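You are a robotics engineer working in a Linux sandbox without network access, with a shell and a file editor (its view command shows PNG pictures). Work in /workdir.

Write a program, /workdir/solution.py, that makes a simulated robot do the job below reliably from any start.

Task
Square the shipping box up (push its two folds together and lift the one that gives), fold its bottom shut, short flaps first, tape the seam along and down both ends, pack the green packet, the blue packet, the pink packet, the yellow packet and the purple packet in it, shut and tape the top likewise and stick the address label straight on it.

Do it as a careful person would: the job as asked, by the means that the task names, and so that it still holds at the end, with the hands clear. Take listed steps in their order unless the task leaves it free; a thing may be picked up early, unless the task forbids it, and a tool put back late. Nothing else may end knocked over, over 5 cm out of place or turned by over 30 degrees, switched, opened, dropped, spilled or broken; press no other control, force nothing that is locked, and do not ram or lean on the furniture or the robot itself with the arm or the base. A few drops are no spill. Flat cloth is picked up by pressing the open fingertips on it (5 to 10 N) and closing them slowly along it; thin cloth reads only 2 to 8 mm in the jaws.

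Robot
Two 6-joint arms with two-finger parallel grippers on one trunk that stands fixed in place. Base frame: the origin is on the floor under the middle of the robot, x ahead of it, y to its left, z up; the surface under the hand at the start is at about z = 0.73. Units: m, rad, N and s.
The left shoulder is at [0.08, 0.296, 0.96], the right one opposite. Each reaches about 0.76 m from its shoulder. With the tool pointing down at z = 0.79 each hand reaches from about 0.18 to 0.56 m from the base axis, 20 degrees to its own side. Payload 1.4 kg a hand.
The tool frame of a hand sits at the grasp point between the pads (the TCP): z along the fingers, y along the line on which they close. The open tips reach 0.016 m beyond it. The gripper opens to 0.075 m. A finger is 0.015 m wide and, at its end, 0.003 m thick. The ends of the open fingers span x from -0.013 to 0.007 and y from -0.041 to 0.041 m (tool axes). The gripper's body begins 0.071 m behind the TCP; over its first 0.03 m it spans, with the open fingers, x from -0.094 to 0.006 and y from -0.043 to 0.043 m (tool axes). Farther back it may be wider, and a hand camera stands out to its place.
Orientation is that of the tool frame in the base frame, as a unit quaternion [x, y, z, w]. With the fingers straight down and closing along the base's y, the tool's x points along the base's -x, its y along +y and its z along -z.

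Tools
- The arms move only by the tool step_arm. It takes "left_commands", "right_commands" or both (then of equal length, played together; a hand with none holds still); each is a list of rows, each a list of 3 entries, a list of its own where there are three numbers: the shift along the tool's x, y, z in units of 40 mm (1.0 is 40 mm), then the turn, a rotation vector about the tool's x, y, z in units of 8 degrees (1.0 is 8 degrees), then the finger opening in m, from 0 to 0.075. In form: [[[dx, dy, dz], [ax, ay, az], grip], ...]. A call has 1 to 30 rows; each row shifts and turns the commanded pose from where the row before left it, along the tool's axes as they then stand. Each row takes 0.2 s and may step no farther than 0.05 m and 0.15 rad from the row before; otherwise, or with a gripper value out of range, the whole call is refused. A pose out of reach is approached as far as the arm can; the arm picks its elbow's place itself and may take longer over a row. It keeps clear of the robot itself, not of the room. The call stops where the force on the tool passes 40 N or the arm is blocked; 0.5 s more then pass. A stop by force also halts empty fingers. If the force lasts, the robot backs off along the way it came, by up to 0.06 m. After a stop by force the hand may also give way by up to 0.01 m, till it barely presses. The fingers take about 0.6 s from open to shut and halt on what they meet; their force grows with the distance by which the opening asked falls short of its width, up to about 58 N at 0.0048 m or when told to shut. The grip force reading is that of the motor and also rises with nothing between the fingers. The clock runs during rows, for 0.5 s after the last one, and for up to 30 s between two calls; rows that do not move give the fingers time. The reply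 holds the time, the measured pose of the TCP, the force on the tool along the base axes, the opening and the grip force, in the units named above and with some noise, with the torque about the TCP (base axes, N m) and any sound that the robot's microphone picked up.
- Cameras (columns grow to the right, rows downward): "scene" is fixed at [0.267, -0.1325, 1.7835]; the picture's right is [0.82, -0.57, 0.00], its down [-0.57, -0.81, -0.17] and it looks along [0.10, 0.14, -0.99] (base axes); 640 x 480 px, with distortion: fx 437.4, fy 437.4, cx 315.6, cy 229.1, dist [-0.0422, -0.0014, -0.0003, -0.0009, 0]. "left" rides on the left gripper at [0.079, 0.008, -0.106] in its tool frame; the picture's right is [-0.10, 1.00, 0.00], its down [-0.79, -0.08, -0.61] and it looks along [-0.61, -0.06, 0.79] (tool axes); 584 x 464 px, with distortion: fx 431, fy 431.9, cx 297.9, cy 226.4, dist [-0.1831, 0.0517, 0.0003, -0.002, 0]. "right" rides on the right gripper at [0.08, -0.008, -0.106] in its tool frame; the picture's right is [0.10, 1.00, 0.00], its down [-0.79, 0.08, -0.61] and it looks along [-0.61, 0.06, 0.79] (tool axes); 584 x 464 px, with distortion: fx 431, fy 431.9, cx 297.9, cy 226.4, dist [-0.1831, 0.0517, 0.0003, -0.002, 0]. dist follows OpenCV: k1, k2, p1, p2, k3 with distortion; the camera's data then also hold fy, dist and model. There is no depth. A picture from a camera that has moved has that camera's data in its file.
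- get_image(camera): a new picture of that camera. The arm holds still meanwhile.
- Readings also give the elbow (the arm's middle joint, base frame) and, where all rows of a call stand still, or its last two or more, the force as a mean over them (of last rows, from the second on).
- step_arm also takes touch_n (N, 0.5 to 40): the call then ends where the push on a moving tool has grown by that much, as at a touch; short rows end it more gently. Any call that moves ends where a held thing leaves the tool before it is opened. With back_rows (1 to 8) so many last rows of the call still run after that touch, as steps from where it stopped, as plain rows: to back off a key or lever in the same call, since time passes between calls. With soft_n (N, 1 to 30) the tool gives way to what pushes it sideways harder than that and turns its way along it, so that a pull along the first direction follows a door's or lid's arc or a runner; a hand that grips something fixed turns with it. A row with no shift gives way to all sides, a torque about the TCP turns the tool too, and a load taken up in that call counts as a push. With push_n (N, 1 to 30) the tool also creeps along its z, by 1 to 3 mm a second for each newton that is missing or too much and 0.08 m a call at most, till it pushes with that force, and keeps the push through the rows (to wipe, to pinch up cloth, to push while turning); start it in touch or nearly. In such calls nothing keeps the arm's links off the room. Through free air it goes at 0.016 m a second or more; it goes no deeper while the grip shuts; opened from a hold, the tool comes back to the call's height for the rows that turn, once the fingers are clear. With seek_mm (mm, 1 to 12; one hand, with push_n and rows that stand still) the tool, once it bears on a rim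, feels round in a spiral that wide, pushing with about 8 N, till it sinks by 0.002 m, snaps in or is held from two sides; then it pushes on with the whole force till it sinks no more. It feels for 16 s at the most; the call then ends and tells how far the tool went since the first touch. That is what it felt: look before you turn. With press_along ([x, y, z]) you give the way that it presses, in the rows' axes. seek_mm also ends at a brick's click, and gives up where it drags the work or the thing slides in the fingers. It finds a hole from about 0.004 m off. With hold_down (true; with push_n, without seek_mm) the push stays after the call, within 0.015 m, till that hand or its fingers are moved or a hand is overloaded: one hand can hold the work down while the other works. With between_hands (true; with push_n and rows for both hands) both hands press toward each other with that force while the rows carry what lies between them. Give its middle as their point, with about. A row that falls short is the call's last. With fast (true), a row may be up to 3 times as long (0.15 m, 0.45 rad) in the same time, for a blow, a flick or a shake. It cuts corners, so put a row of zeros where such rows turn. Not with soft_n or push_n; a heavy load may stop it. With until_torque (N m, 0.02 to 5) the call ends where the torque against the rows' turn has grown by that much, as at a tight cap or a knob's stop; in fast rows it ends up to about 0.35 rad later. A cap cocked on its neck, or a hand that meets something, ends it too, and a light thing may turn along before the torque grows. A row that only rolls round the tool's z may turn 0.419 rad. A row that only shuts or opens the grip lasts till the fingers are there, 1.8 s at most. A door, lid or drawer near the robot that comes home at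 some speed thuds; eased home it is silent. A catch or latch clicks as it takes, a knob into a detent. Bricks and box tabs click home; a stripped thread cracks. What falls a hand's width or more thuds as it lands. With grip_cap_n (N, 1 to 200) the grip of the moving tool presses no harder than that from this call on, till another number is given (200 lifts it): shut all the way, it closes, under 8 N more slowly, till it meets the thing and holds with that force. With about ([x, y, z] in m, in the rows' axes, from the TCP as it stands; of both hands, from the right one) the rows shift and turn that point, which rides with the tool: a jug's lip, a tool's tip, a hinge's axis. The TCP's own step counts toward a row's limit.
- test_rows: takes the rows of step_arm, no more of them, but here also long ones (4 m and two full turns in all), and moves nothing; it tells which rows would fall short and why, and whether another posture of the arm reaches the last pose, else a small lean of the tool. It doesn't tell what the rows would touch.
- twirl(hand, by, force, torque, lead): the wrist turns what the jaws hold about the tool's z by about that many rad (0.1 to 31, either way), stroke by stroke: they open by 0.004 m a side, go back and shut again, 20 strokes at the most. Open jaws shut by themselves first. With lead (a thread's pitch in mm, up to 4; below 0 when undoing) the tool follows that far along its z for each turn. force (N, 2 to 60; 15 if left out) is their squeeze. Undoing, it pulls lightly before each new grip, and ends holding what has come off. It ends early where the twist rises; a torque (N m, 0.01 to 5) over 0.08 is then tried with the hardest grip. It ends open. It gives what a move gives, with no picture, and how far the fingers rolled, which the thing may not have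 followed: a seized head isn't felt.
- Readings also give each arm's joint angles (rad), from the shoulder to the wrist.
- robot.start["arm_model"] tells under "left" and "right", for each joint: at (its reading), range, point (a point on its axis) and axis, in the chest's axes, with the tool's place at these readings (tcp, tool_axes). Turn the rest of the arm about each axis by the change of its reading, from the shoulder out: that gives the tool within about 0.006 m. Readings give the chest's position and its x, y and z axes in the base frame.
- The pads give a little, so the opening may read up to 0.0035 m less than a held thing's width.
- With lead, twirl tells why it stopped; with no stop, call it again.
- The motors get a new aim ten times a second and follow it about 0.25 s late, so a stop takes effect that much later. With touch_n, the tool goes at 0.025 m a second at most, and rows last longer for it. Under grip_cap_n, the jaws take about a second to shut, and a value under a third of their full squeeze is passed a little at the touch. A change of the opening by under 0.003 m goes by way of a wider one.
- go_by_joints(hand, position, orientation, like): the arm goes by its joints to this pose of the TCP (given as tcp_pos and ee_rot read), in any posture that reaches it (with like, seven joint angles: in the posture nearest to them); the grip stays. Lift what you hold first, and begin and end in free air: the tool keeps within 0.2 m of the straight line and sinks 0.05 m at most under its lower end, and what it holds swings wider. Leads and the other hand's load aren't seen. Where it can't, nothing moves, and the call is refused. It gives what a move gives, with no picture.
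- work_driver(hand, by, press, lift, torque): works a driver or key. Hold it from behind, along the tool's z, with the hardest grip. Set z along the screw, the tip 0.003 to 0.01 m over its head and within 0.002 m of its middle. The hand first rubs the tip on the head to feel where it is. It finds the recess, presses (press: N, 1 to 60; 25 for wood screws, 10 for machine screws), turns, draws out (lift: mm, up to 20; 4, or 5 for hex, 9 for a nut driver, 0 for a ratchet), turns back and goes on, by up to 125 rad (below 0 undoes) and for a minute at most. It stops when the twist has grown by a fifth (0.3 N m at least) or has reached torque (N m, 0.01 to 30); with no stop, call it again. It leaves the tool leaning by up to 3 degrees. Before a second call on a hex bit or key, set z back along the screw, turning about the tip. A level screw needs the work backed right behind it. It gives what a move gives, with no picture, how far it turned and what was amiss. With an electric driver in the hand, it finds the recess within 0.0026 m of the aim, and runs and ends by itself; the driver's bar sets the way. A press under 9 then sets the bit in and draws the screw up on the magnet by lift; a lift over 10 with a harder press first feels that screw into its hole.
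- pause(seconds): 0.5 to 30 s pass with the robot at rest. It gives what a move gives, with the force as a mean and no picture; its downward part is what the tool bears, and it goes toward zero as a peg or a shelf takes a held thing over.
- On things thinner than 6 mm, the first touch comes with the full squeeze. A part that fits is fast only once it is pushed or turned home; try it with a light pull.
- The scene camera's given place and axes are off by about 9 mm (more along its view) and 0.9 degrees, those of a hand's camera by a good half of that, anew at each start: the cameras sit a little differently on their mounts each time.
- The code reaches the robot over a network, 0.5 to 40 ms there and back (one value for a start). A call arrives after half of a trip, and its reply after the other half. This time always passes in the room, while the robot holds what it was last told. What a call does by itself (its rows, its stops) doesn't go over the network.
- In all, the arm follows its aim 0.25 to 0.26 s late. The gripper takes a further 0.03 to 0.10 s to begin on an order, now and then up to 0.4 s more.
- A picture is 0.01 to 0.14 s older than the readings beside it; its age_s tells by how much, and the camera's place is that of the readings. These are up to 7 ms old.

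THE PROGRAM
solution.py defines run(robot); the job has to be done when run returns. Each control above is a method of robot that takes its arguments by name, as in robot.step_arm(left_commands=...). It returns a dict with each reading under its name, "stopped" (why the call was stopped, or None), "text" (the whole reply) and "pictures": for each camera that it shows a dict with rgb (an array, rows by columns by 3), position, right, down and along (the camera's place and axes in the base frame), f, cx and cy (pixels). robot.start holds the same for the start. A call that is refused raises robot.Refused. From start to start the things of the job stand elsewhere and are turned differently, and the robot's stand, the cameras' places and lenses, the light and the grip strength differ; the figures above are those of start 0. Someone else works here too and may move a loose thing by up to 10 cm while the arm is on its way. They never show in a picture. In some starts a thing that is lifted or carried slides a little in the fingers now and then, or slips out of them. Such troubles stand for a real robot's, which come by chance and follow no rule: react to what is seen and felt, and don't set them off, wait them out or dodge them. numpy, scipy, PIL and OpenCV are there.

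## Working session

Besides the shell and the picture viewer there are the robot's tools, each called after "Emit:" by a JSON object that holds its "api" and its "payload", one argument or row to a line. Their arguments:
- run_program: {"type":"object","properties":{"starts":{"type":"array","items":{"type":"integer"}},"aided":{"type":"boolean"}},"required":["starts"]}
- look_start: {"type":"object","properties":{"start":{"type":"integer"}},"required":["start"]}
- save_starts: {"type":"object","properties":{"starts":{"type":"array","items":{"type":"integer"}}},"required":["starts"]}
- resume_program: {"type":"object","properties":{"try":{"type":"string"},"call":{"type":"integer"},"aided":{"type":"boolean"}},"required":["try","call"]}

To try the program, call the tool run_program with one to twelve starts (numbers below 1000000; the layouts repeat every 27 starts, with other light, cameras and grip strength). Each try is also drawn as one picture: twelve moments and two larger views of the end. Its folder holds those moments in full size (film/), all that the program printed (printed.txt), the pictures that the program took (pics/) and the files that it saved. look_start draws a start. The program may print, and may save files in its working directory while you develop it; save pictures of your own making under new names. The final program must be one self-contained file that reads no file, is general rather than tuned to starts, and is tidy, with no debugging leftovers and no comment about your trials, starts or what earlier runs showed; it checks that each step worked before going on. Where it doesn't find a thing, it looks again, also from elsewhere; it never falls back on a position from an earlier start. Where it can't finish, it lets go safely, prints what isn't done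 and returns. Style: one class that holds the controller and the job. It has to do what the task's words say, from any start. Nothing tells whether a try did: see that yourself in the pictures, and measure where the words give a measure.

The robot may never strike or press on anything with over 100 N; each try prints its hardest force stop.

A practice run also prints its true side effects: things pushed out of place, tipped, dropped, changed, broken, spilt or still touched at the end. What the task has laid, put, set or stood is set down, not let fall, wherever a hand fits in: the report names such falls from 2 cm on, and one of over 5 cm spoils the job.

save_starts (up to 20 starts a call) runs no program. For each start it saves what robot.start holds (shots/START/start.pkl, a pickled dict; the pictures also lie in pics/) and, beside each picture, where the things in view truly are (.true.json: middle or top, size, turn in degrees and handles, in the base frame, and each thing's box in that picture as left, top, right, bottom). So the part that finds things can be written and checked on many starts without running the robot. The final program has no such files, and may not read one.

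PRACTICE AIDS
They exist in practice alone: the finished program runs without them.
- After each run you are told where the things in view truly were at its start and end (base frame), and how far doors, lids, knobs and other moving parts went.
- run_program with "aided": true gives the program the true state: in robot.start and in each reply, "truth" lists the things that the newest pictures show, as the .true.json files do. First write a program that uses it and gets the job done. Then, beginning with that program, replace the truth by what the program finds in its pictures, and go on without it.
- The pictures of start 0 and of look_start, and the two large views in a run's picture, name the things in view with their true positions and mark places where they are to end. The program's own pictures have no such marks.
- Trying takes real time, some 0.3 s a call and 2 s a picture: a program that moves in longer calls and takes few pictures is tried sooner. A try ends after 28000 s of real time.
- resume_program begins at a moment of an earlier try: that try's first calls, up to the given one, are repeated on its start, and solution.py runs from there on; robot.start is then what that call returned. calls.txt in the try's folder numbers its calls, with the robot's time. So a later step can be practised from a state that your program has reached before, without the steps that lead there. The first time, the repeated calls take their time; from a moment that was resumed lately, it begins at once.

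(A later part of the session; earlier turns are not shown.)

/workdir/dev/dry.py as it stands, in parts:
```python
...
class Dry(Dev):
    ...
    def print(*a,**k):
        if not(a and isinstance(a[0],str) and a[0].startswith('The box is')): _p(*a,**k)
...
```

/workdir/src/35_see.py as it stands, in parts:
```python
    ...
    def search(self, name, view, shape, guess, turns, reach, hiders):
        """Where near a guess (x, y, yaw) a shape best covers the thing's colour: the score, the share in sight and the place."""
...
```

```bash
cd /workdir && cat dev/lg.sh dev/x1.py dev/harness.py dev/recs.py; ls runs/055_start22 | head -30
```

```text
#!/bin/bash
# lg.sh run start from to [grep -v pattern]
awk -v a=$3 -v b=$4 '{n=substr($1,2)+0; if(n>=a&&n<=b)print}' /workdir/runs/$1_start$2/log.txt | grep -v "seen 0.0" | grep -vE "${5:-@@}" | sed -E 's/\[ +/[/g; s/\. / /g; s/\.\]/]/g; s/ +/ /g; s/0\.([0-9]{2,3})/.\1/g' | cut -c1-${W:-210}
# logs tape sounds in small steps on the bottom seam, and takes pictures of the taped ends
FINE=(0,)
def roll_tape(s,speed,*places):
    if s.upper_end() not in FINE or DRY: r=BoxPacker.roll_tape(s,speed,*places); s.lastplace=places[-1]; return r
    out=[]
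    for p in places:
        p=np.r_[p,0,0][:5]; a=np.r_[getattr(s,'lastplace',p),0,0][:5]
        n=int(np.linalg.norm((p-a)[:2])/0.009)+1 if p[4]>3 and a[4]>3 else 1
        for k in range(1,n+1): out+=BoxPacker.roll_tape(s,speed,tuple(a+(p-a)*k/n))
        s.lastplace=tuple(p)
    return out
Dev.roll_tape=roll_tape
def clear_hands(s):
    had=s.holding['left']=='gun'
    BoxPacker.clear_hands(s)
    if had and s.flap_angle(LONG)>80 and not DRY and not s.springy:
        m,F=s.seam(); s.say('TAPEPICS'); s.look('scene')
        for hand,sg in(('right',-1),('left',1)):
            s.peek(hand,m+F@[sg*END,0,-0.03],heading(F@([1,0.7,0] if sg<0 else [-0.8,-1,0])))
        s.park()
Dev.clear_hands=clear_hands

# ======================= development harness =======================
import pickle, time, base64, zlib, traceback, copy, sys
np.set_printoptions(precision=3,suppress=True,linewidth=200)
DEV=[]; DRY=False
TN=dict(green='green packet',blue='blue packet',pink='pink packet',yellow='yellow packet',purple='purple packet',label='address label',gun='red tape gun')
WALLS=('left','right','front','back')
def plain(v):
    if isinstance(v,(Box,Way,Choice)): return (type(v).__name__,)+tuple(plain(x) for x in v)
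    if isinstance(v,list): return [plain(x) for x in v]
    return copy.deepcopy(v)
def unplain(v):
    if isinstance(v,tuple) and len(v) and isinstance(v[0],str) and v[0] in('Box','Way','Choice'): return globals()[v[0]](*[unplain(x) for x in v[1:]])
    if isinstance(v,list): return [unplain(x) for x in v]
    return v
def kabsch(A,B):
    a,b=A.mean(0),B.mean(0); U,_,Vt=np.linalg.svd((B-b).T@(A-a)); R=U@np.diag([1,1,np.linalg.det(U@Vt)])@Vt; return R,b-R@a
def fit_truth(T,last=None):
    sk=[t['now'] if k!='back wall' else 180-t['now'] for k,t in T.items() if k.endswith(' wall')]
    sk=np.mean(sk) if sk else last.skew
    fl=np.zeros((2,4)) if last is None else last.flaps.copy()
    for e,en in enumerate(('bottom','top')):
        for i,w in enumerate(WALLS):
            if f'{w} {en} flap' in T: fl[e,i]=T[f'{w} {en} flap']['now']
    P=BoxPacker.panels(Box(np.zeros(3),np.eye(3),sk,fl)); A=[];B=[]
    for i,w in enumerate(WALLS):
        k='shipping box' if w=='front' else w+' wall'
        if k in T: A.append(P[i][0]); B.append(T[k]['centre'])
        for e,en in enumerate(('bottom','top')):
            t=T.get(f'{w} {en} flap')
            if t: c,R,h=P[4+4*e+i]; A+=[c,c-R[:,1]*h[1]]; B+=[t['centre'],t['pivot']]
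    R,t=kabsch(np.array(A),np.array(B))
    return Box(t,R,sk,fl)
class Spy:
    def __init__(s,robot,dev): s.r=robot; s.start=robot.start; s.Refused=robot.Refused; s.dev=dev
    def __getattr__(s,name):
        def call(**kw):
            r=getattr(s.r,name)(**kw); s.dev.heard(name,kw,r); return r
        return call
class Dev(BoxPacker):
    SKIP=('robot','state','records','out','T','cpu','random')
    def __init__(s,robot,saved=None):
        DEV[:]=[s]; s.records=[]; s.out=open('log.txt','w'); s.T={}; s.calls=0; s.K=None; s.tbox=None; s.done=0; s.cpu=time.process_time(); s.summary=[]
        if saved and 'calls' in saved:
            s.robot=Spy(robot,s); s.random=np.random.default_rng(0); s.state=robot.start if 'left_tcp_pos' in robot.start else saved['state']
        else: BoxPacker.__init__(s,Spy(robot,s))
        s.__dict__.update({k:unplain(v) for k,v in (saved or {}).items() if k not in s.SKIP})
        s.resumed=s.done; s.done=0; s.see(robot.start)
    def snapshot(s,skip=()): return {k:plain(v) for k,v in s.__dict__.items() if k not in s.SKIP+skip}
    def see(s,r):
        for t in r.get('truth') or []: s.T[t['name'].replace('shipping box ','')]=dict(t,call=s.calls)
    def say(s,*a): print('#%d'%s.calls,*a,file=s.out,flush=True)
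    def heard(s,name,kw,r):
        s.calls+=1; s.see(r)
        s.records.append(dict(n=s.calls,name=name,kw=kw,reply={k:v for k,v in r.items() if k!='pictures'},snap=None if DRY else s.snapshot(('lens','cargo','way_back','summary'))))
        if 'left_tcp_pos' in r and name!='test_rows':
            s.state=r; o='%.1f'%r['clock']
            if DRY: return
            for h in HANDS:
                if h+'_commands' in kw or kw.get('hand')==h:
                    p,R=s.pose(h); g,G=s.target(h)
                    o+=' |%s %s e%s %.1fd F%s g%.1f/%.0f'%(h[0],p.round(3),((p-g)*1000).round(0),np.degrees(np.linalg.norm(turn_of(R@G.T))),s.effort(h).round(0),r[h+'_finger_gap']*1000,r[h+'_finger_force'])
            extra=[l for l in r['text'].split('\n') if not l.startswith(('clock','left_','right_','chest','left joints','right joints','stops so far'))]
            f=sys._getframe(2); names=[]
            while f and len(names)<2:
                if f.f_code.co_name not in('send','move','swing','move_both','fingers','call','wrapped','roll_tape','resync'): names.append(f.f_code.co_name)
                f=f.f_back
            s.say(' ',names[0],o,r['stopped'] or '',' '.join(extra))
            if s.K and 'travel' not in names: s.truths(names[0])
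    def look(s,name):
        v=BoxPacker.look(s,name)
        cv2.imwrite('v%04d_%s.png'%(s.calls,name),v['rgb'][:,:,::-1])
        s.records[-1]['view']={k:x for k,x in v.items() if k not in('rgb','clear')}; v['n']=s.calls
        return v
    def true_box(s):
        T={k:t for k,t in s.T.items() if t['call']==s.calls}
        if sum('flap' in k for k in T)<2: return None
        b=fit_truth(T,s.tbox); s.tbox=b; K,t=s.K
        return b._replace(centre=K.T@(b.centre-t),rot=K.T@b.rot)
    def true_thing(s,name):
        t=s.T.get(TN[name]); K,sh=s.K
        return t and t['call']==s.calls and (K.T@(np.array(t['centre'])-sh),t['yaw']-heading(K[:,0]),t['tilt'])
    def truths(s,where):
        b=s.true_box(); o=''
        if b:
            o='box %s d%s rot%s skew %.0f %s'%(b.centre.round(3),((b.centre-s.box.centre)*1000).round(0),np.degrees(turn_of(b.rot@s.box.rot.T)).round(0),b.skew,' '.join('%.0f'%a for a in b.flaps[s.upper_end()]))
        for h,n in s.holding.items():
            t=n and s.true_thing(n)
            if t and n=='gun':
                c,G=s.gun_pose(); o+=' gun slip %s'%((t[0]-c)@G*1000).round(0)
                if where=='tape_seam': o+=' roller %s'%(s.roller()*1000).round(0)
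            elif t: p,R=s.pose(h); o+=' %s in hand %s yaw %.0f tilt %.0f'%(n,((t[0]-p)@R*1000).round(0),t[1],t[2])
        if where in('set_down','shove','fetch','stick_label','take_stock'):
            for n in (*PACKETS,'label'):
                t=s.true_thing(n)
                if t and b and np.all(np.abs((t[0]-b.centre)@b.rot)[:2]<(0.13,0.1)) and (n=='label' or where!='stick_label'):
                    F=s.seam()[1]; o+=' %s%s %.0f/%.0f'%(n[:2],((t[0]-np.r_[b.centre[:2],FLOOR])@F*1000).round(0),(t[1]-heading(F[:,0])+90)%180-90,t[2])
        if o: s.say('      T',o)
    def mark(s,name):
        d=s.snapshot(); d['state']={k:v for k,v in s.state.items() if k!='pictures'}
        pickle.dump(d,open('ck_%s.pkl'%name,'wb'))
    def attempt(s,title,step):
        if s.done<s.resumed: s.done+=1; return True
        if s.done>=STOP: raise KeyboardInterrupt
        s.mark('%02d'%s.done); s.say('STEP',s.done,title,'t=%.0f cpu=%.0f'%(s.state['clock'],time.process_time()-s.cpu))
        def run():
            try: step()
            except Setback as e:
                s.say('SETBACK',e,' < '.join(f.name for f in traceback.extract_tb(e.__traceback__)[::-1] if f.name not in('wrapped','check','run')))
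                if DRY: raise KeyboardInterrupt
                raise
        ok=BoxPacker.attempt(s,title,run); s.done+=1
        if not DRY: pickle.dump(s.records,open('rec.pkl','wb'))
        return ok
    def get_bearings(s):
        BoxPacker.get_bearings(s)
        s.say('edge %.3f'%s.edge,'leaflet',(s.fixed[2][0]-s.fixed[2][1]@[0,0,0.17]),'box',s.box.centre,'%.0f'%(heading(s.box.rot[:,0])-90),{k:v[0][:2].round(2).tolist() for k,v in s.things.items()})
        N=[k for k in s.things if TN[k] in s.T]
        if len(N)>3:
            A=np.array([s.things[k][0] for k in N]); B=np.array([s.T[TN[k]]['centre'] for k in N]); A[:,2]=B[:,2]=0
            s.K=kabsch(np.vstack([A,A+Z]),np.vstack([B,B+Z])); s.say('frame yaw %.1f'%heading(s.K[0][:,0]),'errors',(np.linalg.norm(A@s.K[0].T+s.K[1]-B,axis=1)*1000).round(1))
    def locate(s,name,views,expected,reach,searched=None):
        f=BoxPacker.locate(s,name,views,expected,reach,searched)
        if name=='box' or len(views)>1 or reach>0.02 or (not f.sure and f.seen>0.25) or np.linalg.norm(f.pose[0]-expected[0])>0.005:
            e=''
            if s.K and name!='box':
                t=s.true_thing(name)
                if t: e='err %s %.0f'%(((f.pose[0]-t[0])*1000).round(0),(heading(f.pose[1][:,0])-t[1]+45)%90-45)
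            elif s.K:
                b=s.true_box()
                if b: e='err %s rot%s skew %.0f/%.0f'%(((f.pose[0]-b.centre)*1000).round(0),np.degrees(turn_of(f.pose.rot@b.rot.T)).round(0),f.pose.skew,b.skew)
            s.say('    see',name,len(views),reach,'SURE' if f.sure else 'no','merit %.2f seen %.2f'%f[1:3],'off',((f.pose[0]-expected[0])*1000).round(0),e)
        return f
    def take_stock(s,name='box'):
        BoxPacker.take_stock(s,name)
        if s.K: s.truths('take_stock')
    def approach(s,name,**c):
        s.say('APPROACH',sys._getframe(1).f_code.co_name,name,*['%s %.2f %s'%(h,x.score,'' if x.values is None else x.values.round(2)) for h,x in c.items()])
        s.summary.append((sys._getframe(1).f_code.co_name,min(x.score for x in c.values())))
        BoxPacker.approach(s,name,**c)
    def find_spot(s,*a):
        t=time.process_time(); r=BoxPacker.find_spot(s,*a); s.say('SPOT',sys._getframe(1).f_code.co_name,'%.2f'%r[0],r[1],'room %.2f'%a[0](*r[1]),{h:round(float(c.score),2) for h,c in r[2].items()},'%.1fs'%(time.process_time()-t))
        s.summary.append(('spot',r[0])); return r
    def bend(s,hand,pair):
        r=BoxPacker.bend(s,hand,pair); s.say('    bend',hand,'%.0f'%r); return r
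def run(robot):
    saved=pickle.loads(zlib.decompress(base64.b64decode(SAVED))) if SAVED else None
    if saved and 'calls' not in saved: saved=saved.get(tuple(np.round(robot.start['pictures']['scene']['position'],3)))
    d=Dev(robot,saved)
    try: main(d)
    except KeyboardInterrupt: pass
    except Exception: print(traceback.format_exc()[-700:]); d.say(traceback.format_exc())
    finally:
        d.say('END t=%.0f cpu=%.0f'%(d.state['clock'],time.process_time()-d.cpu)); d.mark('end'); pickle.dump(d.records,open('rec.pkl','wb'))
STOP=99
def main(d): d.work()
import sys,glob,pickle,os
os.environ['OMP_NUM_THREADS']=os.environ['OPENBLAS_NUM_THREADS']='1'
exec(compile(''.join(open(f).read() for f in sorted(glob.glob('/workdir/src/*.py')))+open('/workdir/dev/harness.py').read(),'sol','exec'))
DRY=True
class Stub:
    Refused=ValueError
    start=pickle.load(open('/workdir/shots/0/start.pkl','rb'))
def records(R): return pickle.load(open(R+'/rec.pkl','rb'))
def at(R,n,rec=None):
    "a Dev as it stood after call n of a run"
    rec=[r for r in rec or records(R) if r['n']<=n]; cwd=os.getcwd(); os.chdir('/tmp'); d=Dev(Stub()); os.chdir(cwd); d.out=sys.stdout
    S=pickle.load(open(R+'/ck_end.pkl','rb')); S.update(rec[-1]['snap'])
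    d.__dict__.update({k:unplain(v) for k,v in S.items() if k not in d.SKIP}); d.state=[x for x in rec if 'left_tcp_pos' in x['reply']][-1]['reply']
    d.cargo={h:np.zeros((0,5)) for h in HANDS}
    if d.holding['left']=='gun': d.hold_gun(*d.gun_hold)
    for r in rec[-3:]: d.calls=r['n']; d.see(r['reply'])
    return d
def view(R,n,d,rec=None):
    r=[r for r in rec or records(R) if r['n']==n][0]; v=dict(r['view']); v['rgb']=np.ascontiguousarray(cv2.imread('%s/v%04d_%s.png'%(R,n,v['name']))[:,:,::-1]); v['clear']=d.clear_of_robot(v); return v
def show_fit(b,name,view,blocks,hiders,s=2,reach=0.005,pad=25):
    pts,dirs=b.edge_points(blocks); i,sd,off,w=b.find_edges(name,view,pts,dirs,stack(blocks),stack(hiders),reach)
    im=(255*(view['rgb']/255)**0.7).astype('u1'); im[view['clear']==0]//=2; im=cv2.resize(im,None,fx=s,fy=s,interpolation=cv2.INTER_CUBIC)
    for p,q,ww in zip(b.project(view,pts[i]),b.project(view,pts[i]+sd*off[:,None]),w):
        cv2.circle(im,tuple(((p+.5)*s).astype(int)),1,(0,0,255),-1); cv2.circle(im,tuple(((q+.5)*s).astype(int)),2,(255,int(255*ww),0),-1)
    P=b.project(view,pts); P=P[(P>-90).all(1)]
    if len(P):
        lo=np.maximum((P.min(0)-pad)*s,0).astype(int); hi=((P.max(0)+pad)*s).astype(int); im=im[lo[1]:hi[1],lo[0]:hi[0]]
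    return im[:,:,::-1]
def sheet(ims,h=300,f='/workdir/v/m.png'):
    ims=[cv2.resize(i,None,fx=h/i.shape[0],fy=h/i.shape[0]) for i in ims if i.size]; cv2.imwrite(f,np.hstack(ims))
calls.txt
ck_00.pkl
ck_01.pkl
ck_02.pkl
ck_03.pkl
ck_04.pkl
ck_end.pkl
film
film.png
log.txt
pics
printed.txt
rec.pkl
solution.py
v0002_scene.png
v0004_left.png
v0006_left.png
v0008_left.png
v0010_left.png
v0012_left.png
v0014_left.png
v0016_left.png
v0018_left.png
v0020_left.png
v0023_right.png
v0025_right.png
v0027_right.png
v0029_right.png
v0031_right.png
v0033_right.png
```

```bash
cd /workdir && W=230 bash dev/lg.sh 055 22 95 215
```

```text
#95 steer 257.2 |r [.293 .106 .987] e[-2 -0 -4] 0.5d F[-0 -1 1] g2.5/54 
#95 T box [.382 .146 .866] d[-11 27 -0] rot[-0 0 63] skew 88 90 88 -0 0
#96 steer 260.3 |r [.315 .177 .988] e[-2 1 -3] 0.7d F[-0 -1 1] g2.5/54 
#96 T box [.394 .121 .867] d[2 2 0] rot[-0 0 1] skew 89 90 88 -0 0
#97 steer 262.4 |r [.317 .177 .988] e[-1 1 -3] 0.6d F[-1 -1 1] g39.5/0 
#97 T box [.394 .121 .866] d[2 2 -0] rot[-0 0 1] skew 89 90 88 -0 0
#98 steer 263.6 |r [.319 .176 1.03 ] e[2 -0 -6] 0.3d F[-2 -2 1] g39.5/0 
#98 T box [.394 .121 .866] d[2 2 -0] rot[-0 0 1] skew 89 90 88 -0 0
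#99 see box 1 .01 SURE merit 2.23 seen .82 off [-0 1 0] err [-2 -1 0] rot[0 -0 -0] skew 90/89
#99 see box 1 .01 no merit 1.05 seen .74 off [-28 9 0] err [-42 34 0] rot[0 -0 58] skew 90/89
#99 see box 1 .01 no merit .75 seen .81 off [-10 -1 0] err [-18 10 0] rot[0 -0 22] skew 90/89
#99 T box [.394 .121 .866] d[2 1 -0] rot[-0 0 0] skew 89 90 88 -0 0
#99 APPROACH fold_long box right .80 [.08 49.51 42.9 63.73 11.79] left .80 [117.69 -20.1 44.01 49.49 -13.54 11.5 33.39 -23.18]
#100 travel 274.9 |r [.518 .049 .994] e[-0 1 3] 0.5d F[0 -0 -0] g0.0/42 
#101 travel 277.4 |l [.402 .267 .997] e[-0 0 -1] 0.3d F[-0 -0 0] g0.0/41 
#102 see box 1 .01 SURE merit 2.22 seen 1.00 off [1 0 0] err [-1 -1 0] rot[0 -0 0] skew 90/89
#103 fold_long 281.3 |l [.444 .203 .974] e[2 0 -2] 1.4d F[3 -6 -1] g0.0/41 |r [.476 .114 .975] e[-2 -1 1] 0.3d F[-3 7 -3] g0.0/42 
#103 T box [.389 .132 .866] d[-3 12 -0] rot[-0 0 -4] skew 89 90 88 54 42
#103 bend left 47
#103 bend right 45
#104 fold_long 283.0 |l [.455 .187 .929] e[2 1 1] 1.3d F[-0 -1 -6] g0.0/40 |r [.464 .138 .932] e[-3 3 1] 0.9d F[-0 -0 -7] g0.0/42 
#104 T box [.389 .131 .866] d[-3 11 -0] rot[0 -0 -4] skew 89 90 90 90 90
#104 bend left 87
#104 bend right 86
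#105 fold_long 286.2 |r [.44 .141 .93 ] e[-0 1 0] 0.7d F[0 -0 -10] g55.3/0 
#105 T box [.389 .13 .866] d[-3 11 -0] rot[-0 -0 -4] skew 89 90 90 90 90
#106 fold_long 288.1 |l [.451 .202 .949] e[-0 -0 0] 0.5d F[-1 0 -0] g0.0/41 
#106 T box [.389 .13 .866] d[-3 10 -0] rot[-0 -0 -4] skew 89 90 90 90 90
#106 APPROACH take_gun gun left 1.50 
#107 travel 293.0 |l [.424 .636 .826] e[3 4 1] 0.8d F[-0 0 -0] g50.3/0 
#109 see gun 2 .01 SURE merit 2.30 seen .99 off [1 -3 0] err [1 -2 0] 1
#109 see box 1 .01 no merit 1.53 seen .33 off [-33 -8 0] err [-31 -18 0] rot[-0 0 0] skew 90/89
#110 take_gun 296.1 |l [.42 .63 .754] e[-2 0 -1] 0.3d F[0 -0 -1] g50.3/0 
#110 T box [.389 .13 .866] d[-3 10 -0] rot[0 -0 -4] skew 89 90 90 90 90
#111 take_gun 298.0 |l [.421 .629 .752] e[-1 -0 -3] 0.4d F[-0 -0 -0] g22.0/54 
#111 T box [.389 .13 .866] d[-3 10 -0] rot[0 -0 -4] skew 89 90 90 90 90
#112 take_gun 299.8 |l [.421 .629 .812] e[0 -1 -1] 0.7d F[-0 0 1] g22.0/54 
#112 T box [.389 .13 .866] d[-3 10 -0] rot[0 -0 -4] skew 89 90 90 90 90 gun slip [-0 1 -1]
#113 travel 309.2 |l [.469 .089 1.362] e[-0 0 -6] 1.3d F[1 -1 1] g22.0/54 
#114 travel 315.8 |l [.132 -.017 1.141] e[1 -0 -12] 2.6d F[-1 3 2] g22.0/54 
#115 travel 317.3 |l [.236 .026 1.053] e[-0 3 -8] 1.7d F[2 -4 -0] g22.0/54 
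#116 tape_seam 318.4 |l [.248 .033 1.049] e[-1 3 -11] 2.3d F[0 -1 1] g22.0/54 
#116 T box [.389 .13 .866] d[-3 10 -0] rot[0 -0 -4] skew 89 90 90 90 90 gun slip [-15 -2 -64] roller [-136 11 -66]
#117 tape_seam 319.7 |l [.267 .043 1.055] e[18 13 -6] 8.1d F[-0 1 1] g22.0/54 
#117 T box [.389 .13 .866] d[-3 10 -0] rot[0 -0 -4] skew 89 90 90 90 90 gun slip [-16 -3 -64] roller [-91 10 -56]
#118 tape_seam 320.7 |l [.269 .043 1.066] e[20 14 -2] 8.3d F[-1 1 1] g22.0/54 
#118 T box [.389 .13 .866] d[-3 10 -0] rot[0 -0 -4] skew 89 90 90 90 90 gun slip [-16 -3 -65] roller [-89 8 -44]
#119 tape_seam 321.6 |l [.268 .044 1.077] e[20 14 1] 8.5d F[0 -0 1] g22.0/54 
#119 T box [.389 .13 .866] d[-3 10 -0] rot[0 -0 -4] skew 89 90 90 90 90 gun slip [-15 -4 -64] roller [-89 7 -33]
#120 tape_seam 322.5 |l [.268 .044 1.085] e[20 15 2] 8.7d F[0 -0 0] g22.0/54 
#120 T box [.389 .13 .866] d[-3 10 -0] rot[0 -0 -4] skew 89 90 90 90 90 gun slip [-15 -3 -64] roller [-88 6 -25]
#121 tape_seam 323.4 |l [.268 .044 1.094] e[20 14 3] 8.7d F[0 -1 0] g22.0/54 
#121 T box [.389 .13 .866] d[-3 10 -0] rot[0 -0 -4] skew 89 90 90 90 90 gun slip [-15 -3 -64] roller [-88 5 -16]
#122 tape_seam 324.3 |l [.268 .045 1.1 ] e[20 15 1] 8.7d F[1 -2 -0] g22.0/54 
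#122 T box [.389 .13 .866] d[-3 10 -0] rot[0 -0 -4] skew 89 90 90 90 90 gun slip [-15 -3 -65] roller [-87 7 -10]
#123 tape_seam 325.9 |l [.29 .055 1.091] e[-1 1 -7] 1.2d F[-1 1 1] g22.0/54 
#123 T box [.389 .13 .866] d[-3 10 -0] rot[0 -0 -4] skew 89 90 90 90 90 gun slip [-14 -3 -64] roller [-87 6 -24]
#124 tape_seam 327.2 |l [.289 .054 1.119] e[-0 2 -11] 1.8d F[-1 0 1] g22.0/54 
#124 T box [.389 .13 .866] d[-3 10 -0] rot[0 -0 -4] skew 89 90 90 90 90 gun slip [-14 -4 -65] roller [-89 8 4]
#125 tape_seam 328.3 |l [.306 .063 1.108] e[-7 -3 -22] 4.8d F[1 3 3] g22.0/54 
#125 T box [.389 .13 .866] d[-3 10 -0] rot[0 -0 -4] skew 89 90 90 90 90 gun slip [-15 -2 -64] roller [-78 12 -8]
#126 tape_seam 329.0 |l [.306 .064 1.108] e[-7 -3 -20] 4.8d F[1 1 3] g22.0/54 the right forearm leant on something, up to 4 N
#126 T box [.389 .13 .866] d[-3 10 -0] rot[0 -0 -4] skew 89 90 90 90 90 gun slip [-14 -0 -64] roller [-77 12 -8]
#127 tape_seam 330.6 |l [.304 .073 1.08 ] e[-9 7 -48] 10.3d F[1 -1 -1] g22.0/54 
#127 T box [.389 .13 .866] d[-3 10 -0] rot[0 -0 -4] skew 89 90 90 90 90 gun slip [-15 -2 -64] roller [-86 40 -35]
#127 SETBACK the roller didn't get onto the box tape_seam < seal
#128 recover 332.1 |l [.303 .074 1.078] e[-0 0 -2] 0.5d F[-0 0 0] g22.0/53 |r [.443 .15 .943] e[6 8 12] 3.4d F[-0 -1 -2] g63.0/0 
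#128 T box [.39 .131 .866] d[-2 11 -0] rot[-0 -0 -4] skew 90 90 89 83 81 gun slip [-16 -2 -65]
#129 recover 333.2 |l [.292 .095 1.112] e[-0 0 5] 1.1d F[0 -0 -1] g22.0/54 
#129 T box [.388 .135 .866] d[-4 15 -0] rot[0 -0 -6] skew 91 90 90 82 80 gun slip [-16 -3 -65]
#130 recover 334.3 |r [.436 .128 .969] e[3 4 2] 1.4d F[-1 -2 1] g63.0/0 
#130 T box [.386 .135 .866] d[-6 15 -0] rot[-0 0 -6] skew 90 90 88 53 56 gun slip [-15 -3 -65]
#131 travel 339.3 |r [.269 -.406 1.069] e[2 -0 -5] 0.1d F[-2 1 3] g63.0/0 
#132 travel 346.4 |l [.488 .539 .913] e[-1 2 5] 0.7d F[1 -0 -1] g22.0/54 
#133 travel 347.9 |l [.438 .617 .849] e[18 -12 27] 7.1d F[-1 3 -10] g22.0/54 
#134 lay_gun 349.4 |l [.435 .627 .791] e[14 -3 22] 6.2d F[0 1 -11] g21.6/54 
#134 T box [.394 .144 .866] d[2 25 -0] rot[-0 -0 -7] skew 89 90 88 53 56 gun slip [7 -1 -39]
#135 lay_gun 350.9 |l [.435 .627 .781] e[14 -2 30] 6.0d F[1 2 -12] g21.6/55 
#135 T box [.394 .144 .866] d[2 25 -0] rot[-0 -0 -7] skew 89 90 88 53 56 gun slip [7 -1 -36]
#136 lay_gun 351.8 |l [.435 .627 .781] e[13 -3 29] 5.9d F[2 2 -12] g21.6/54 
#136 T box [.394 .144 .866] d[2 25 -0] rot[-0 -0 -7] skew 89 90 88 53 56
#137 lay_gun 353.4 |l [.418 .631 .752] e[-4 1 0] 0.3d F[1 -0 -2] g49.8/0 
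#137 T box [.394 .144 .867] d[2 25 0] rot[-0 -0 -7] skew 89 90 88 53 56
#138 lay_gun 354.9 |l [.42 .63 .82] e[-2 -0 -2] 0.6d F[0 0 0] g49.8/0 
#138 T box [.394 .144 .866] d[2 25 -0] rot[-0 -0 -7] skew 89 90 88 53 56
#139 travel 359.0 |l [.269 .403 1.079] e[-3 0 0] 0.4d F[0 0 -1] g49.8/0 
#140 see box 1 .01 SURE merit 2.12 seen 1.00 off [2 22 0] err [-0 -2 0] rot[-0 -0 1] skew 90/89
#140 see gun 1 .01 SURE merit 2.56 seen .98 off [11 -8 0] 
#140 T box [.394 .144 .866] d[0 2 -0] rot[0 0 -1] skew 89 90 88 53 49
#140 APPROACH fold_long box right .84 [.07 48.45 45.35 62.91 24.75] left .79 [57.62 33.69 68.26 60 19.35 4.02 1.87 30 ]
#141 travel 370.8 |r [.485 .108 .999] e[1 3 3] 0.8d F[0 0 -0] g0.0/42 
#142 travel 374.2 |l [.432 .241 .994] e[-2 1 1] 0.2d F[1 -1 -0] g0.0/42 
#143 see box 1 .01 SURE merit 2.23 seen .68 off [1 -0 0] err [0 -3 0] rot[-0 0 0] skew 90/89
#143 see gun 1 .01 no merit .94 seen .10 off [8 -9 0] 
#144 fold_long 378.4 |l [.442 .209 .966] e[-2 -9 -7] 1.3d F[-0 -1 -1] g0.0/42 |r [.444 .151 .971] e[-30 24 -5] 6.5d F[-1 1 -2] g0.0/42 
#144 T box [.387 .149 .866] d[-7 7 -0] rot[0 -0 2] skew 89 90 89 63 62
#144 bend left 54
#144 bend right 62
#145 fold_long 380.6 |l [.447 .198 .926] e[-4 -1 -1] 0.5d F[1 -1 -6] g0.0/41 |r [.452 .153 .932] e[-13 5 1] 2.6d F[2 1 -7] g0.0/42 
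#145 T box [.388 .146 .866] d[-6 4 -0] rot[-0 0 2] skew 89 90 90 90 90
#145 bend left 88
#145 bend right 87
#146 fold_long 383.8 |r [.437 .158 .93 ] e[-2 3 -0] 1.1d F[0 -1 -9] g55.2/0 
#146 T box [.388 .146 .866] d[-6 4 -0] rot[-0 0 2] skew 89 90 90 90 90
#147 fold_long 385.8 |l [.445 .216 .947] e[-1 0 0] 0.3d F[-1 0 -0] g0.0/42 
#147 T box [.388 .146 .866] d[-6 4 -0] rot[-0 -0 2] skew 89 90 90 90 90
#147 APPROACH take_gun gun left 1.50 
#148 travel 390.9 |l [.432 .63 .826] e[-3 3 1] 0.3d F[1 -0 -2] g50.1/0 
#150 see gun 2 .01 SURE merit 2.37 seen .96 off [11 -8 0] err [2 -2 0] 0
#150 see box 1 .01 no merit 1.63 seen .23 off [-28 -10 0] err [-22 -14 0] rot[0 0 0] skew 90/89
#150 SETBACK not where it was: gun confirm < approach < approach < take_gun < seal
#151 recover 394.1 |l [.431 .633 .826] e[-1 3 0] 0.2d F[1 0 -1] g58.0/0 |r [.441 .164 .946] e[4 6 15] 3.2d F[-0 -0 -2] g63.0/0 
#151 T box [.387 .151 .866] d[-7 10 -0] rot[-0 -0 2] skew 91 90 89 82 78
#152 recover 395.2 |l [.428 .633 .871] e[-2 1 -0] 0.1d F[-0 -0 0] g58.0/0 
#152 T box [.387 .151 .866] d[-7 10 -0] rot[-0 -0 2] skew 91 90 89 82 78
#153 recover 396.3 |r [.433 .145 .968] e[2 3 0] 1.0d F[-1 -1 1] g62.9/0 
#153 T box [.385 .15 .866] d[-9 8 -0] rot[0 0 2] skew 89 90 88 53 55
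#154 travel 400.6 |l [.27 .404 1.079] e[-2 1 1] 0.4d F[0 0 -1] g58.0/0 
#155 travel 405.9 |r [.266 -.405 1.071] e[-0 1 -3] 0.2d F[-1 0 1] g62.9/0 
#156 see box 1 .01 SURE merit 2.12 seen .99 off [-10 9 0] err [-0 -2 0] rot[-0 -0 1] skew 90/89
#156 T box [.383 .153 .866] d[0 2 -0] rot[0 0 -1] skew 89 90 88 53 53
#156 APPROACH fold_long box right .77 [.07 47.85 43.94 7.49 17.29] left .80 [89.32 2.9 6.79 60 17.13 -11.67 13.5 -17.77]
#157 travel 416.4 |r [.477 .119 .996] e[0 -0 2] 0.1d F[0 1 -0] g0.2/39 
#158 travel 419.0 |l [.417 .253 .998] e[2 3 3] 0.9d F[1 -2 -1] g0.1/42 
#159 see box 1 .01 SURE merit 2.22 seen .75 off [0 -1 0] err [0 -3 0] rot[-0 -0 0] skew 90/89
#160 fold_long 422.7 |l [.425 .222 .97 ] e[-1 -7 -4] 1.0d F[1 -2 -1] g0.1/42 |r [.433 .161 .971] e[-32 19 -4] 6.3d F[-1 1 -2] g0.2/39 
#160 T box [.374 .159 .866] d[-9 8 -0] rot[0 -0 3] skew 89 90 89 60 60
#160 bend left 51
#160 bend right 61
#161 fold_long 424.5 |l [.436 .211 .927] e[-1 -1 -0] 1.1d F[1 -1 -5] g0.1/42 |r [.446 .164 .931] e[-8 3 0] 1.5d F[1 1 -7] g0.2/40 
#161 T box [.377 .155 .866] d[-7 4 -0] rot[0 0 3] skew 88 90 90 90 90
#161 bend left 88
#161 bend right 88
#162 fold_long 427.6 |r [.426 .168 .931] e[-2 -1 0] 0.7d F[-0 -0 -10] g54.8/0 
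#162 T box [.377 .155 .866] d[-7 4 -0] rot[0 -0 3] skew 88 90 90 90 90
#163 fold_long 429.5 |l [.43 .229 .948] e[-1 0 1] 0.1d F[-0 0 0] g0.1/41 
#163 T box [.376 .155 .866] d[-7 4 -0] rot[0 0 3] skew 88 90 90 90 90
#163 APPROACH take_gun gun left 1.50 
#164 travel 434.5 |l [.446 .62 .825] e[0 0 0] 0.3d F[-0 -0 -0] g49.9/0 
#166 see gun 2 .01 SURE merit 2.20 seen .95 off [-1 1 0] err [1 -2 0] 0
#166 see box 1 .01 no merit 1.52 seen .24 off [-31 -12 0] err [-24 -17 0] rot[0 0 0] skew 90/88
#167 take_gun 438.2 |l [.443 .621 .754] e[-2 -0 -1] 0.4d F[0 -0 -1] g49.9/0 
#167 T box [.376 .156 .866] d[-7 5 -0] rot[-0 0 3] skew 88 90 90 90 90
#168 take_gun 440.1 |l [.443 .621 .753] e[-3 1 -2] 0.2d F[-0 -0 -0] g21.8/54 
#168 T box [.376 .156 .866] d[-7 5 -0] rot[-0 0 3] skew 88 90 90 90 90
#169 take_gun 441.9 |l [.439 .622 .811] e[-4 0 -2] 0.3d F[0 -0 0] g21.8/54 
#169 T box [.376 .156 .866] d[-7 5 -0] rot[0 0 3] skew 88 90 90 90 90 gun slip [-1 -2 -0]
#170 travel 449.4 |l [.289 .129 1.177] e[-1 1 5] 1.8d F[1 -2 -1] g21.8/54 
#171 travel 452.3 |l [.224 .06 1.063] e[-1 0 0] 0.5d F[-1 -0 0] g21.8/54 
#172 tape_seam 453.5 |l [.232 .064 1.06 ] e[-5 -3 -2] 1.5d F[-0 3 1] g21.8/54 
#172 T box [.376 .156 .866] d[-8 5 -0] rot[0 -0 3] skew 88 90 90 90 90 gun slip [-7 -2 1] roller [-144 1 -58]
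#173 tape_seam 454.8 |l [.241 .067 1.064] e[4 1 1] 2.1d F[4 4 2] g21.8/54 
#173 T box [.389 .164 .866] d[6 13 -0] rot[-0 -0 2] skew 88 90 90 90 90 gun slip [-7 -2 1] roller [-126 -1 -53]
#174 tape_seam 455.7 |l [.242 .067 1.071] e[5 1 1] 2.1d F[4 3 1] g21.8/54 heard: rip
#174 T box [.389 .164 .866] d[6 13 -0] rot[0 -0 2] skew 88 90 90 90 90 gun slip [-6 -1 1] roller [-124 -2 -45]
#175 tape_seam 456.7 |l [.242 .067 1.08 ] e[5 1 2] 2.2d F[4 3 1] g21.8/54 
#175 T box [.389 .164 .866] d[6 13 -0] rot[0 -0 2] skew 88 90 90 90 90 gun slip [-6 -1 1] roller [-124 -2 -36]
#176 tape_seam 457.6 |l [.241 .067 1.086] e[4 1 1] 2.1d F[4 3 1] g21.8/54 
#176 T box [.389 .164 .866] d[6 13 -0] rot[0 0 2] skew 88 90 90 90 90 gun slip [-6 -2 1] roller [-125 -2 -30]
#177 tape_seam 458.5 |l [.241 .067 1.095] e[4 1 2] 2.1d F[4 3 1] g21.8/54 heard: rip
#177 T box [.389 .164 .866] d[6 14 -0] rot[0 -0 2] skew 88 90 90 90 90 gun slip [-7 -2 1] roller [-125 -2 -22]
#178 tape_seam 459.4 |l [.242 .068 1.102] e[5 1 2] 2.2d F[5 2 1] g21.8/54 
#178 T box [.389 .164 .866] d[6 14 -0] rot[0 -0 2] skew 88 90 90 90 90 gun slip [-7 -1 1] roller [-124 -2 -14]
#179 tape_seam 460.8 |l [.244 .07 1.103] e[-3 -2 3] 0.8d F[-1 2 0] g21.8/54 
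#179 T box [.389 .164 .866] d[6 14 -0] rot[0 -0 2] skew 88 90 90 90 90 gun slip [-6 -3 1] roller [-127 -3 -14]
#180 tape_seam 462.1 |l [.247 .07 1.134] e[1 -1 2] 1.0d F[-2 2 -0] g21.8/54 
#180 T box [.39 .164 .866] d[6 14 -0] rot[0 -0 2] skew 88 90 90 90 90 gun slip [-6 -5 1] roller [-123 -4 16]
#181 tape_seam 463.2 |l [.269 .083 1.133] e[-1 -0 2] 0.3d F[-1 2 1] g21.8/54 
#181 T box [.39 .164 .866] d[6 14 -0] rot[0 -0 2] skew 88 90 90 90 90 gun slip [-6 -4 1] roller [-98 -1 16]
#182 tape_seam 463.9 |l [.27 .084 1.132] e[-0 -0 3] 0.6d F[-0 0 -0] g21.8/54 
#182 T box [.39 .164 .866] d[6 14 -0] rot[0 -0 2] skew 88 90 90 90 90 gun slip [-7 -4 1] roller [-97 -2 15]
#183 tape_seam 465.7 |l [.269 .084 1.124] e[-2 0 -6] 1.0d F[-2 2 -5] g21.8/54 heard: rip
#183 T box [.389 .164 .866] d[6 14 -0] rot[0 -0 2] skew 88 90 90 90 90 gun slip [-8 -4 0] roller [-100 4 6]
#184 tape_seam 466.4 |l [.273 .086 1.124] e[-4 -1 -6] 1.7d F[-1 2 -5] g21.8/54 
#184 T box [.389 .164 .866] d[6 14 -0] rot[0 -0 2] skew 88 90 90 90 90 gun slip [-8 -3 1] roller [-97 4 6]
#185 tape_seam 467.1 |l [.28 .09 1.125] e[-3 -1 -5] 1.9d F[-0 1 -5] g21.8/54 
#185 T box [.389 .164 .866] d[6 14 -0] rot[0 -0 2] skew 88 90 90 90 90 gun slip [-7 -2 0] roller [-91 4 7]
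#186 tape_seam 467.8 |l [.287 .094 1.124] e[-4 -1 -5] 2.1d F[1 -0 -6] g21.8/54 heard: rip
#186 T box [.389 .164 .866] d[6 14 -0] rot[0 -0 2] skew 88 90 90 90 90 gun slip [-8 -2 0] roller [-85 4 6]
#187 tape_seam 468.5 |l [.293 .097 1.125] e[-4 -0 -5] 2.0d F[1 -1 -6] g21.8/54 
#187 T box [.389 .164 .866] d[6 14 -0] rot[0 -0 2] skew 88 90 90 90 90 gun slip [-7 -3 0] roller [-77 4 7]
#188 tape_seam 469.2 |l [0.3 .101 1.124] e[-4 -1 -5] 2.0d F[0 -0 -6] g21.8/54 
#188 T box [.389 .164 .866] d[6 14 -0] rot[0 -0 2] skew 88 90 90 90 90 gun slip [-8 -3 0] roller [-69 4 6]
#189 tape_seam 472.8 |r [.437 .093 .928] e[1 -2 -1] 0.7d F[-0 -0 -11] g0.0/41 
#189 T box [.389 .164 .866] d[6 13 -0] rot[-0 -0 2] skew 88 90 90 90 90 gun slip [-7 -2 0] roller [-69 3 7]
#190 tape_seam 473.7 |l [.311 .106 1.125] e[-5 -2 -5] 2.3d F[-0 1 -5] g21.8/54 heard: rip
#190 T box [.389 .164 .866] d[6 13 -0] rot[-0 -0 2] skew 88 90 90 90 90 gun slip [-8 -3 1] roller [-63 3 6]
#191 tape_seam 474.6 |l [.323 .113 1.127] e[-4 -1 -4] 2.1d F[1 -1 -7] g21.8/54 
#191 T box [.389 .164 .866] d[6 13 -0] rot[-0 -0 2] skew 88 90 90 90 90 gun slip [-8 -3 -0] roller [-54 2 7]
#192 tape_seam 475.6 |l [.335 .119 1.127] e[-5 -2 -4] 2.3d F[0 1 -6] g21.8/54 heard: rip
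#192 T box [.389 .164 .866] d[6 13 -0] rot[-0 -0 2] skew 88 90 90 90 90 gun slip [-7 -3 0] roller [-47 2 7]
#193 tape_seam 476.5 |l [.347 .125 1.127] e[-5 -2 -4] 2.1d F[0 1 -5] g21.8/54 
#193 T box [.389 .164 .866] d[6 13 -0] rot[-0 -0 2] skew 88 90 90 90 90 gun slip [-7 -2 0] roller [-38 2 7]
#194 tape_seam 477.4 |l [.36 .132 1.128] e[-4 -1 -5] 2.3d F[1 -0 -6] g21.8/54 
#194 T box [.389 .164 .866] d[6 13 -0] rot[-0 -0 2] skew 88 90 90 90 90 gun slip [-7 -2 0] roller [-29 2 7]
#195 tape_seam 478.3 |l [.371 .138 1.128] e[-5 -2 -4] 1.9d F[0 1 -6] g21.8/54 heard: rip
#195 T box [.389 .164 .866] d[6 13 -0] rot[-0 -0 2] skew 88 90 90 90 90 gun slip [-7 -2 1] roller [-20 2 8]
#196 tape_seam 479.2 |l [.384 .145 1.128] e[-4 -1 -4] 2.0d F[1 -1 -6] g21.8/54 
#196 T box [.389 .164 .866] d[6 13 -0] rot[-0 -0 2] skew 88 90 90 90 90 gun slip [-6 -2 -0] roller [-11 2 8]
#197 tape_seam 480.4 |l [.397 .152 1.127] e[-5 -1 -5] 2.7d F[1 -0 -6] g21.8/54 heard: rip
#197 T box [.389 .164 .866] d[6 13 -0] rot[-0 -0 2] skew 88 90 90 90 90 gun slip [-7 -2 1] roller [-5 3 8]
#198 tape_seam 481.3 |l [.412 .16 1.127] e[-4 -1 -5] 2.3d F[1 -0 -5] g21.8/54 
#198 T box [.389 .164 .866] d[6 13 -0] rot[-0 -0 2] skew 88 90 90 90 90 gun slip [-6 -2 1] roller [6 3 8]
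#199 tape_seam 482.2 |l [.426 .168 1.126] e[-5 -1 -4] 1.8d F[2 -0 -5] g21.8/54 heard: rip
#199 T box [.389 .164 .866] d[6 13 -0] rot[-0 -0 2] skew 88 90 90 90 90 gun slip [-7 -2 -0] roller [15 3 8]
#200 tape_seam 483.1 |l [.439 .176 1.125] e[-6 -0 -5] 2.2d F[2 -1 -6] g21.8/54 
#200 T box [.389 .164 .866] d[6 13 -0] rot[-0 -0 2] skew 88 90 90 90 90 gun slip [-7 -1 -1] roller [22 3 8]
#201 tape_seam 484.0 |l [.454 .184 1.123] e[-4 0 -5] 2.0d F[2 -1 -6] g21.8/54 heard: rip
#201 T box [.389 .164 .866] d[6 13 -0] rot[-0 -0 2] skew 88 90 90 90 90 gun slip [-6 -1 -0] roller [33 3 8]
#202 tape_seam 485.0 |l [.469 .192 1.122] e[-4 1 -5] 1.4d F[3 -2 -5] g21.8/54 
#202 T box [.389 .164 .866] d[6 13 -0] rot[-0 -0 2] skew 88 90 90 90 90 gun slip [-6 -1 -0] roller [44 4 8]
#203 tape_seam 485.9 |l [.484 .199 1.12 ] e[-3 1 -5] 1.2d F[2 -1 -4] g21.8/54 heard: rip
#203 T box [.389 .164 .866] d[6 13 -0] rot[-0 -0 2] skew 88 90 90 90 90 gun slip [-7 -1 -0] roller [54 3 8]
#204 tape_seam 487.2 |l [.518 .218 1.111] e[-2 1 -4] 0.1d F[3 -1 -3] g21.8/54 
#204 T box [.389 .164 .866] d[6 13 -0] rot[-0 -0 2] skew 88 90 90 90 90 gun slip [-7 -1 0] roller [67 3 8]
#205 tape_seam 488.6 |l [.551 .235 1.099] e[-2 1 -0] 1.4d F[2 -0 -5] g21.8/55 heard: rip
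#205 T box [.389 .164 .866] d[6 13 -0] rot[-0 -0 2] skew 88 90 90 90 90 gun slip [-6 -0 -1] roller [80 1 9]
#206 tape_seam 489.9 |l [.58 .249 1.079] e[-2 1 -1] 1.0d F[3 0 -6] g21.8/54 
#206 T box [.389 .164 .866] d[6 13 -0] rot[-0 -0 2] skew 88 90 90 90 90 gun slip [-6 -0 -1] roller [86 1 9]
#207 tape_seam 490.9 |l [.588 .253 1.08 ] e[-1 0 -0] 1.4d F[2 0 -6] g21.8/54 heard: rip
#207 T box [.389 .164 .866] d[6 13 -0] rot[-0 -0 2] skew 88 90 90 90 90 gun slip [-6 0 -0] roller [96 -0 9]
#208 tape_seam 491.8 |l [.595 .256 1.079] e[-1 -1 -1] 1.1d F[2 1 -6] g21.8/54 
#208 T box [.389 .164 .866] d[6 13 -0] rot[-0 -0 2] skew 88 90 90 90 90 gun slip [-6 0 -0] roller [103 -1 9]
#209 tape_seam 492.7 |l [.603 .26 1.079] e[-1 -0 -1] 1.1d F[2 0 -6] g21.8/55 
#209 T box [.389 .164 .866] d[6 13 -0] rot[-0 -0 2] skew 88 90 90 90 90 gun slip [-5 -0 -0] roller [112 -0 9]
#210 tape_seam 494.0 |l [.599 .261 1.077] e[-5 1 4] 0.9d F[0 -0 -2] g21.8/54 
#210 T box [.389 .164 .866] d[6 13 -0] rot[-0 -0 2] skew 88 90 90 90 90 gun slip [-6 -2 -1] roller [105 3 11]
#210 SETBACK a pose is out of the left arm's reach posture < move < roll_tape < roll_tape < tape_seam < seal
#211 recover 495.6 |l [.597 .262 1.077] e[-2 1 -0] 0.8d F[-6 0 -11] g21.8/54 |r [.437 .098 .933] e[0 3 5] 1.9d F[-0 -1 -1] g20.0/0 
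#211 T box [.389 .164 .866] d[6 13 -0] rot[-0 -0 2] skew 88 90 90 90 90 gun slip [-7 -2 -1]
#212 recover 496.7 |l [.587 .285 1.104] e[-3 1 5] 1.6d F[-14 0 -19] g21.8/54 
#212 T box [.389 .164 .866] d[6 13 -0] rot[-0 -0 2] skew 88 90 90 90 90 gun slip [-7 -2 0]
#213 recover 497.8 |r [.438 .073 .959] e[1 0 -1] 0.2d F[-0 -1 1] g20.0/0 
#213 T box [.389 .164 .866] d[6 13 -0] rot[-0 -0 2] skew 88 90 90 90 90 gun slip [-6 -2 -1]
#214 travel 501.8 |r [.265 -.407 1.073] e[-2 -1 -1] 0.2d F[-0 0 0] g20.0/0 
#215 travel 507.0 |l [.438 .626 .832] e[-5 4 9] 1.2d F[1 -1 -3] g21.8/54 heard: snap
```

```bash
cd /workdir && cat > dev/slips.py <<'EOF'
import glob,re,sys,numpy as np
tot=0
for f in sorted(glob.glob('runs/0[3-9]*_start*/log.txt')):
    last=None; ev=[]; takes=0; where=''
    for l in open(f):
        m=re.match(r'#(\d+)\s+(\w+) \d',l)
        if m: where=m.group(2)
        m=re.search(r'#(\d+).*gun slip \[(.*?)\]',l)
        if m:
            v=np.array([float(x) for x in m.group(2).split()])
            if where=='take_gun': takes+=1; last=np.zeros(3)
            if last is not None and where not in('lay_gun','recover') and np.abs(v-last)[[0,2]].max()>8: ev.append('#%s %s %s'%(m.group(1),where,(v-last).astype(int)))
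            last=v
    if takes: print(f[5:-8],takes,' | '.join(ev[:8]))
EOF
python3 dev/slips.py; ls runs/055_start22/pics | head -5; ls runs/055_start22/pics | wc -l
```

```text
054_start0 2 
054_start14 2 
054_start17 2 
054_start22 3 #121 take_gun [ -1  -1 -27]
054_start9 3 
055_start0 3 
055_start10 3 
055_start17 7 
055_start22 7 #116 tape_seam [-15  -3 -63] | #245 tape_seam [-4 -2 11]
055_start5 2 
055_start9 4 
000_left.json
000_left.png
000_right.json
000_right.png
000_scene.json
152
```

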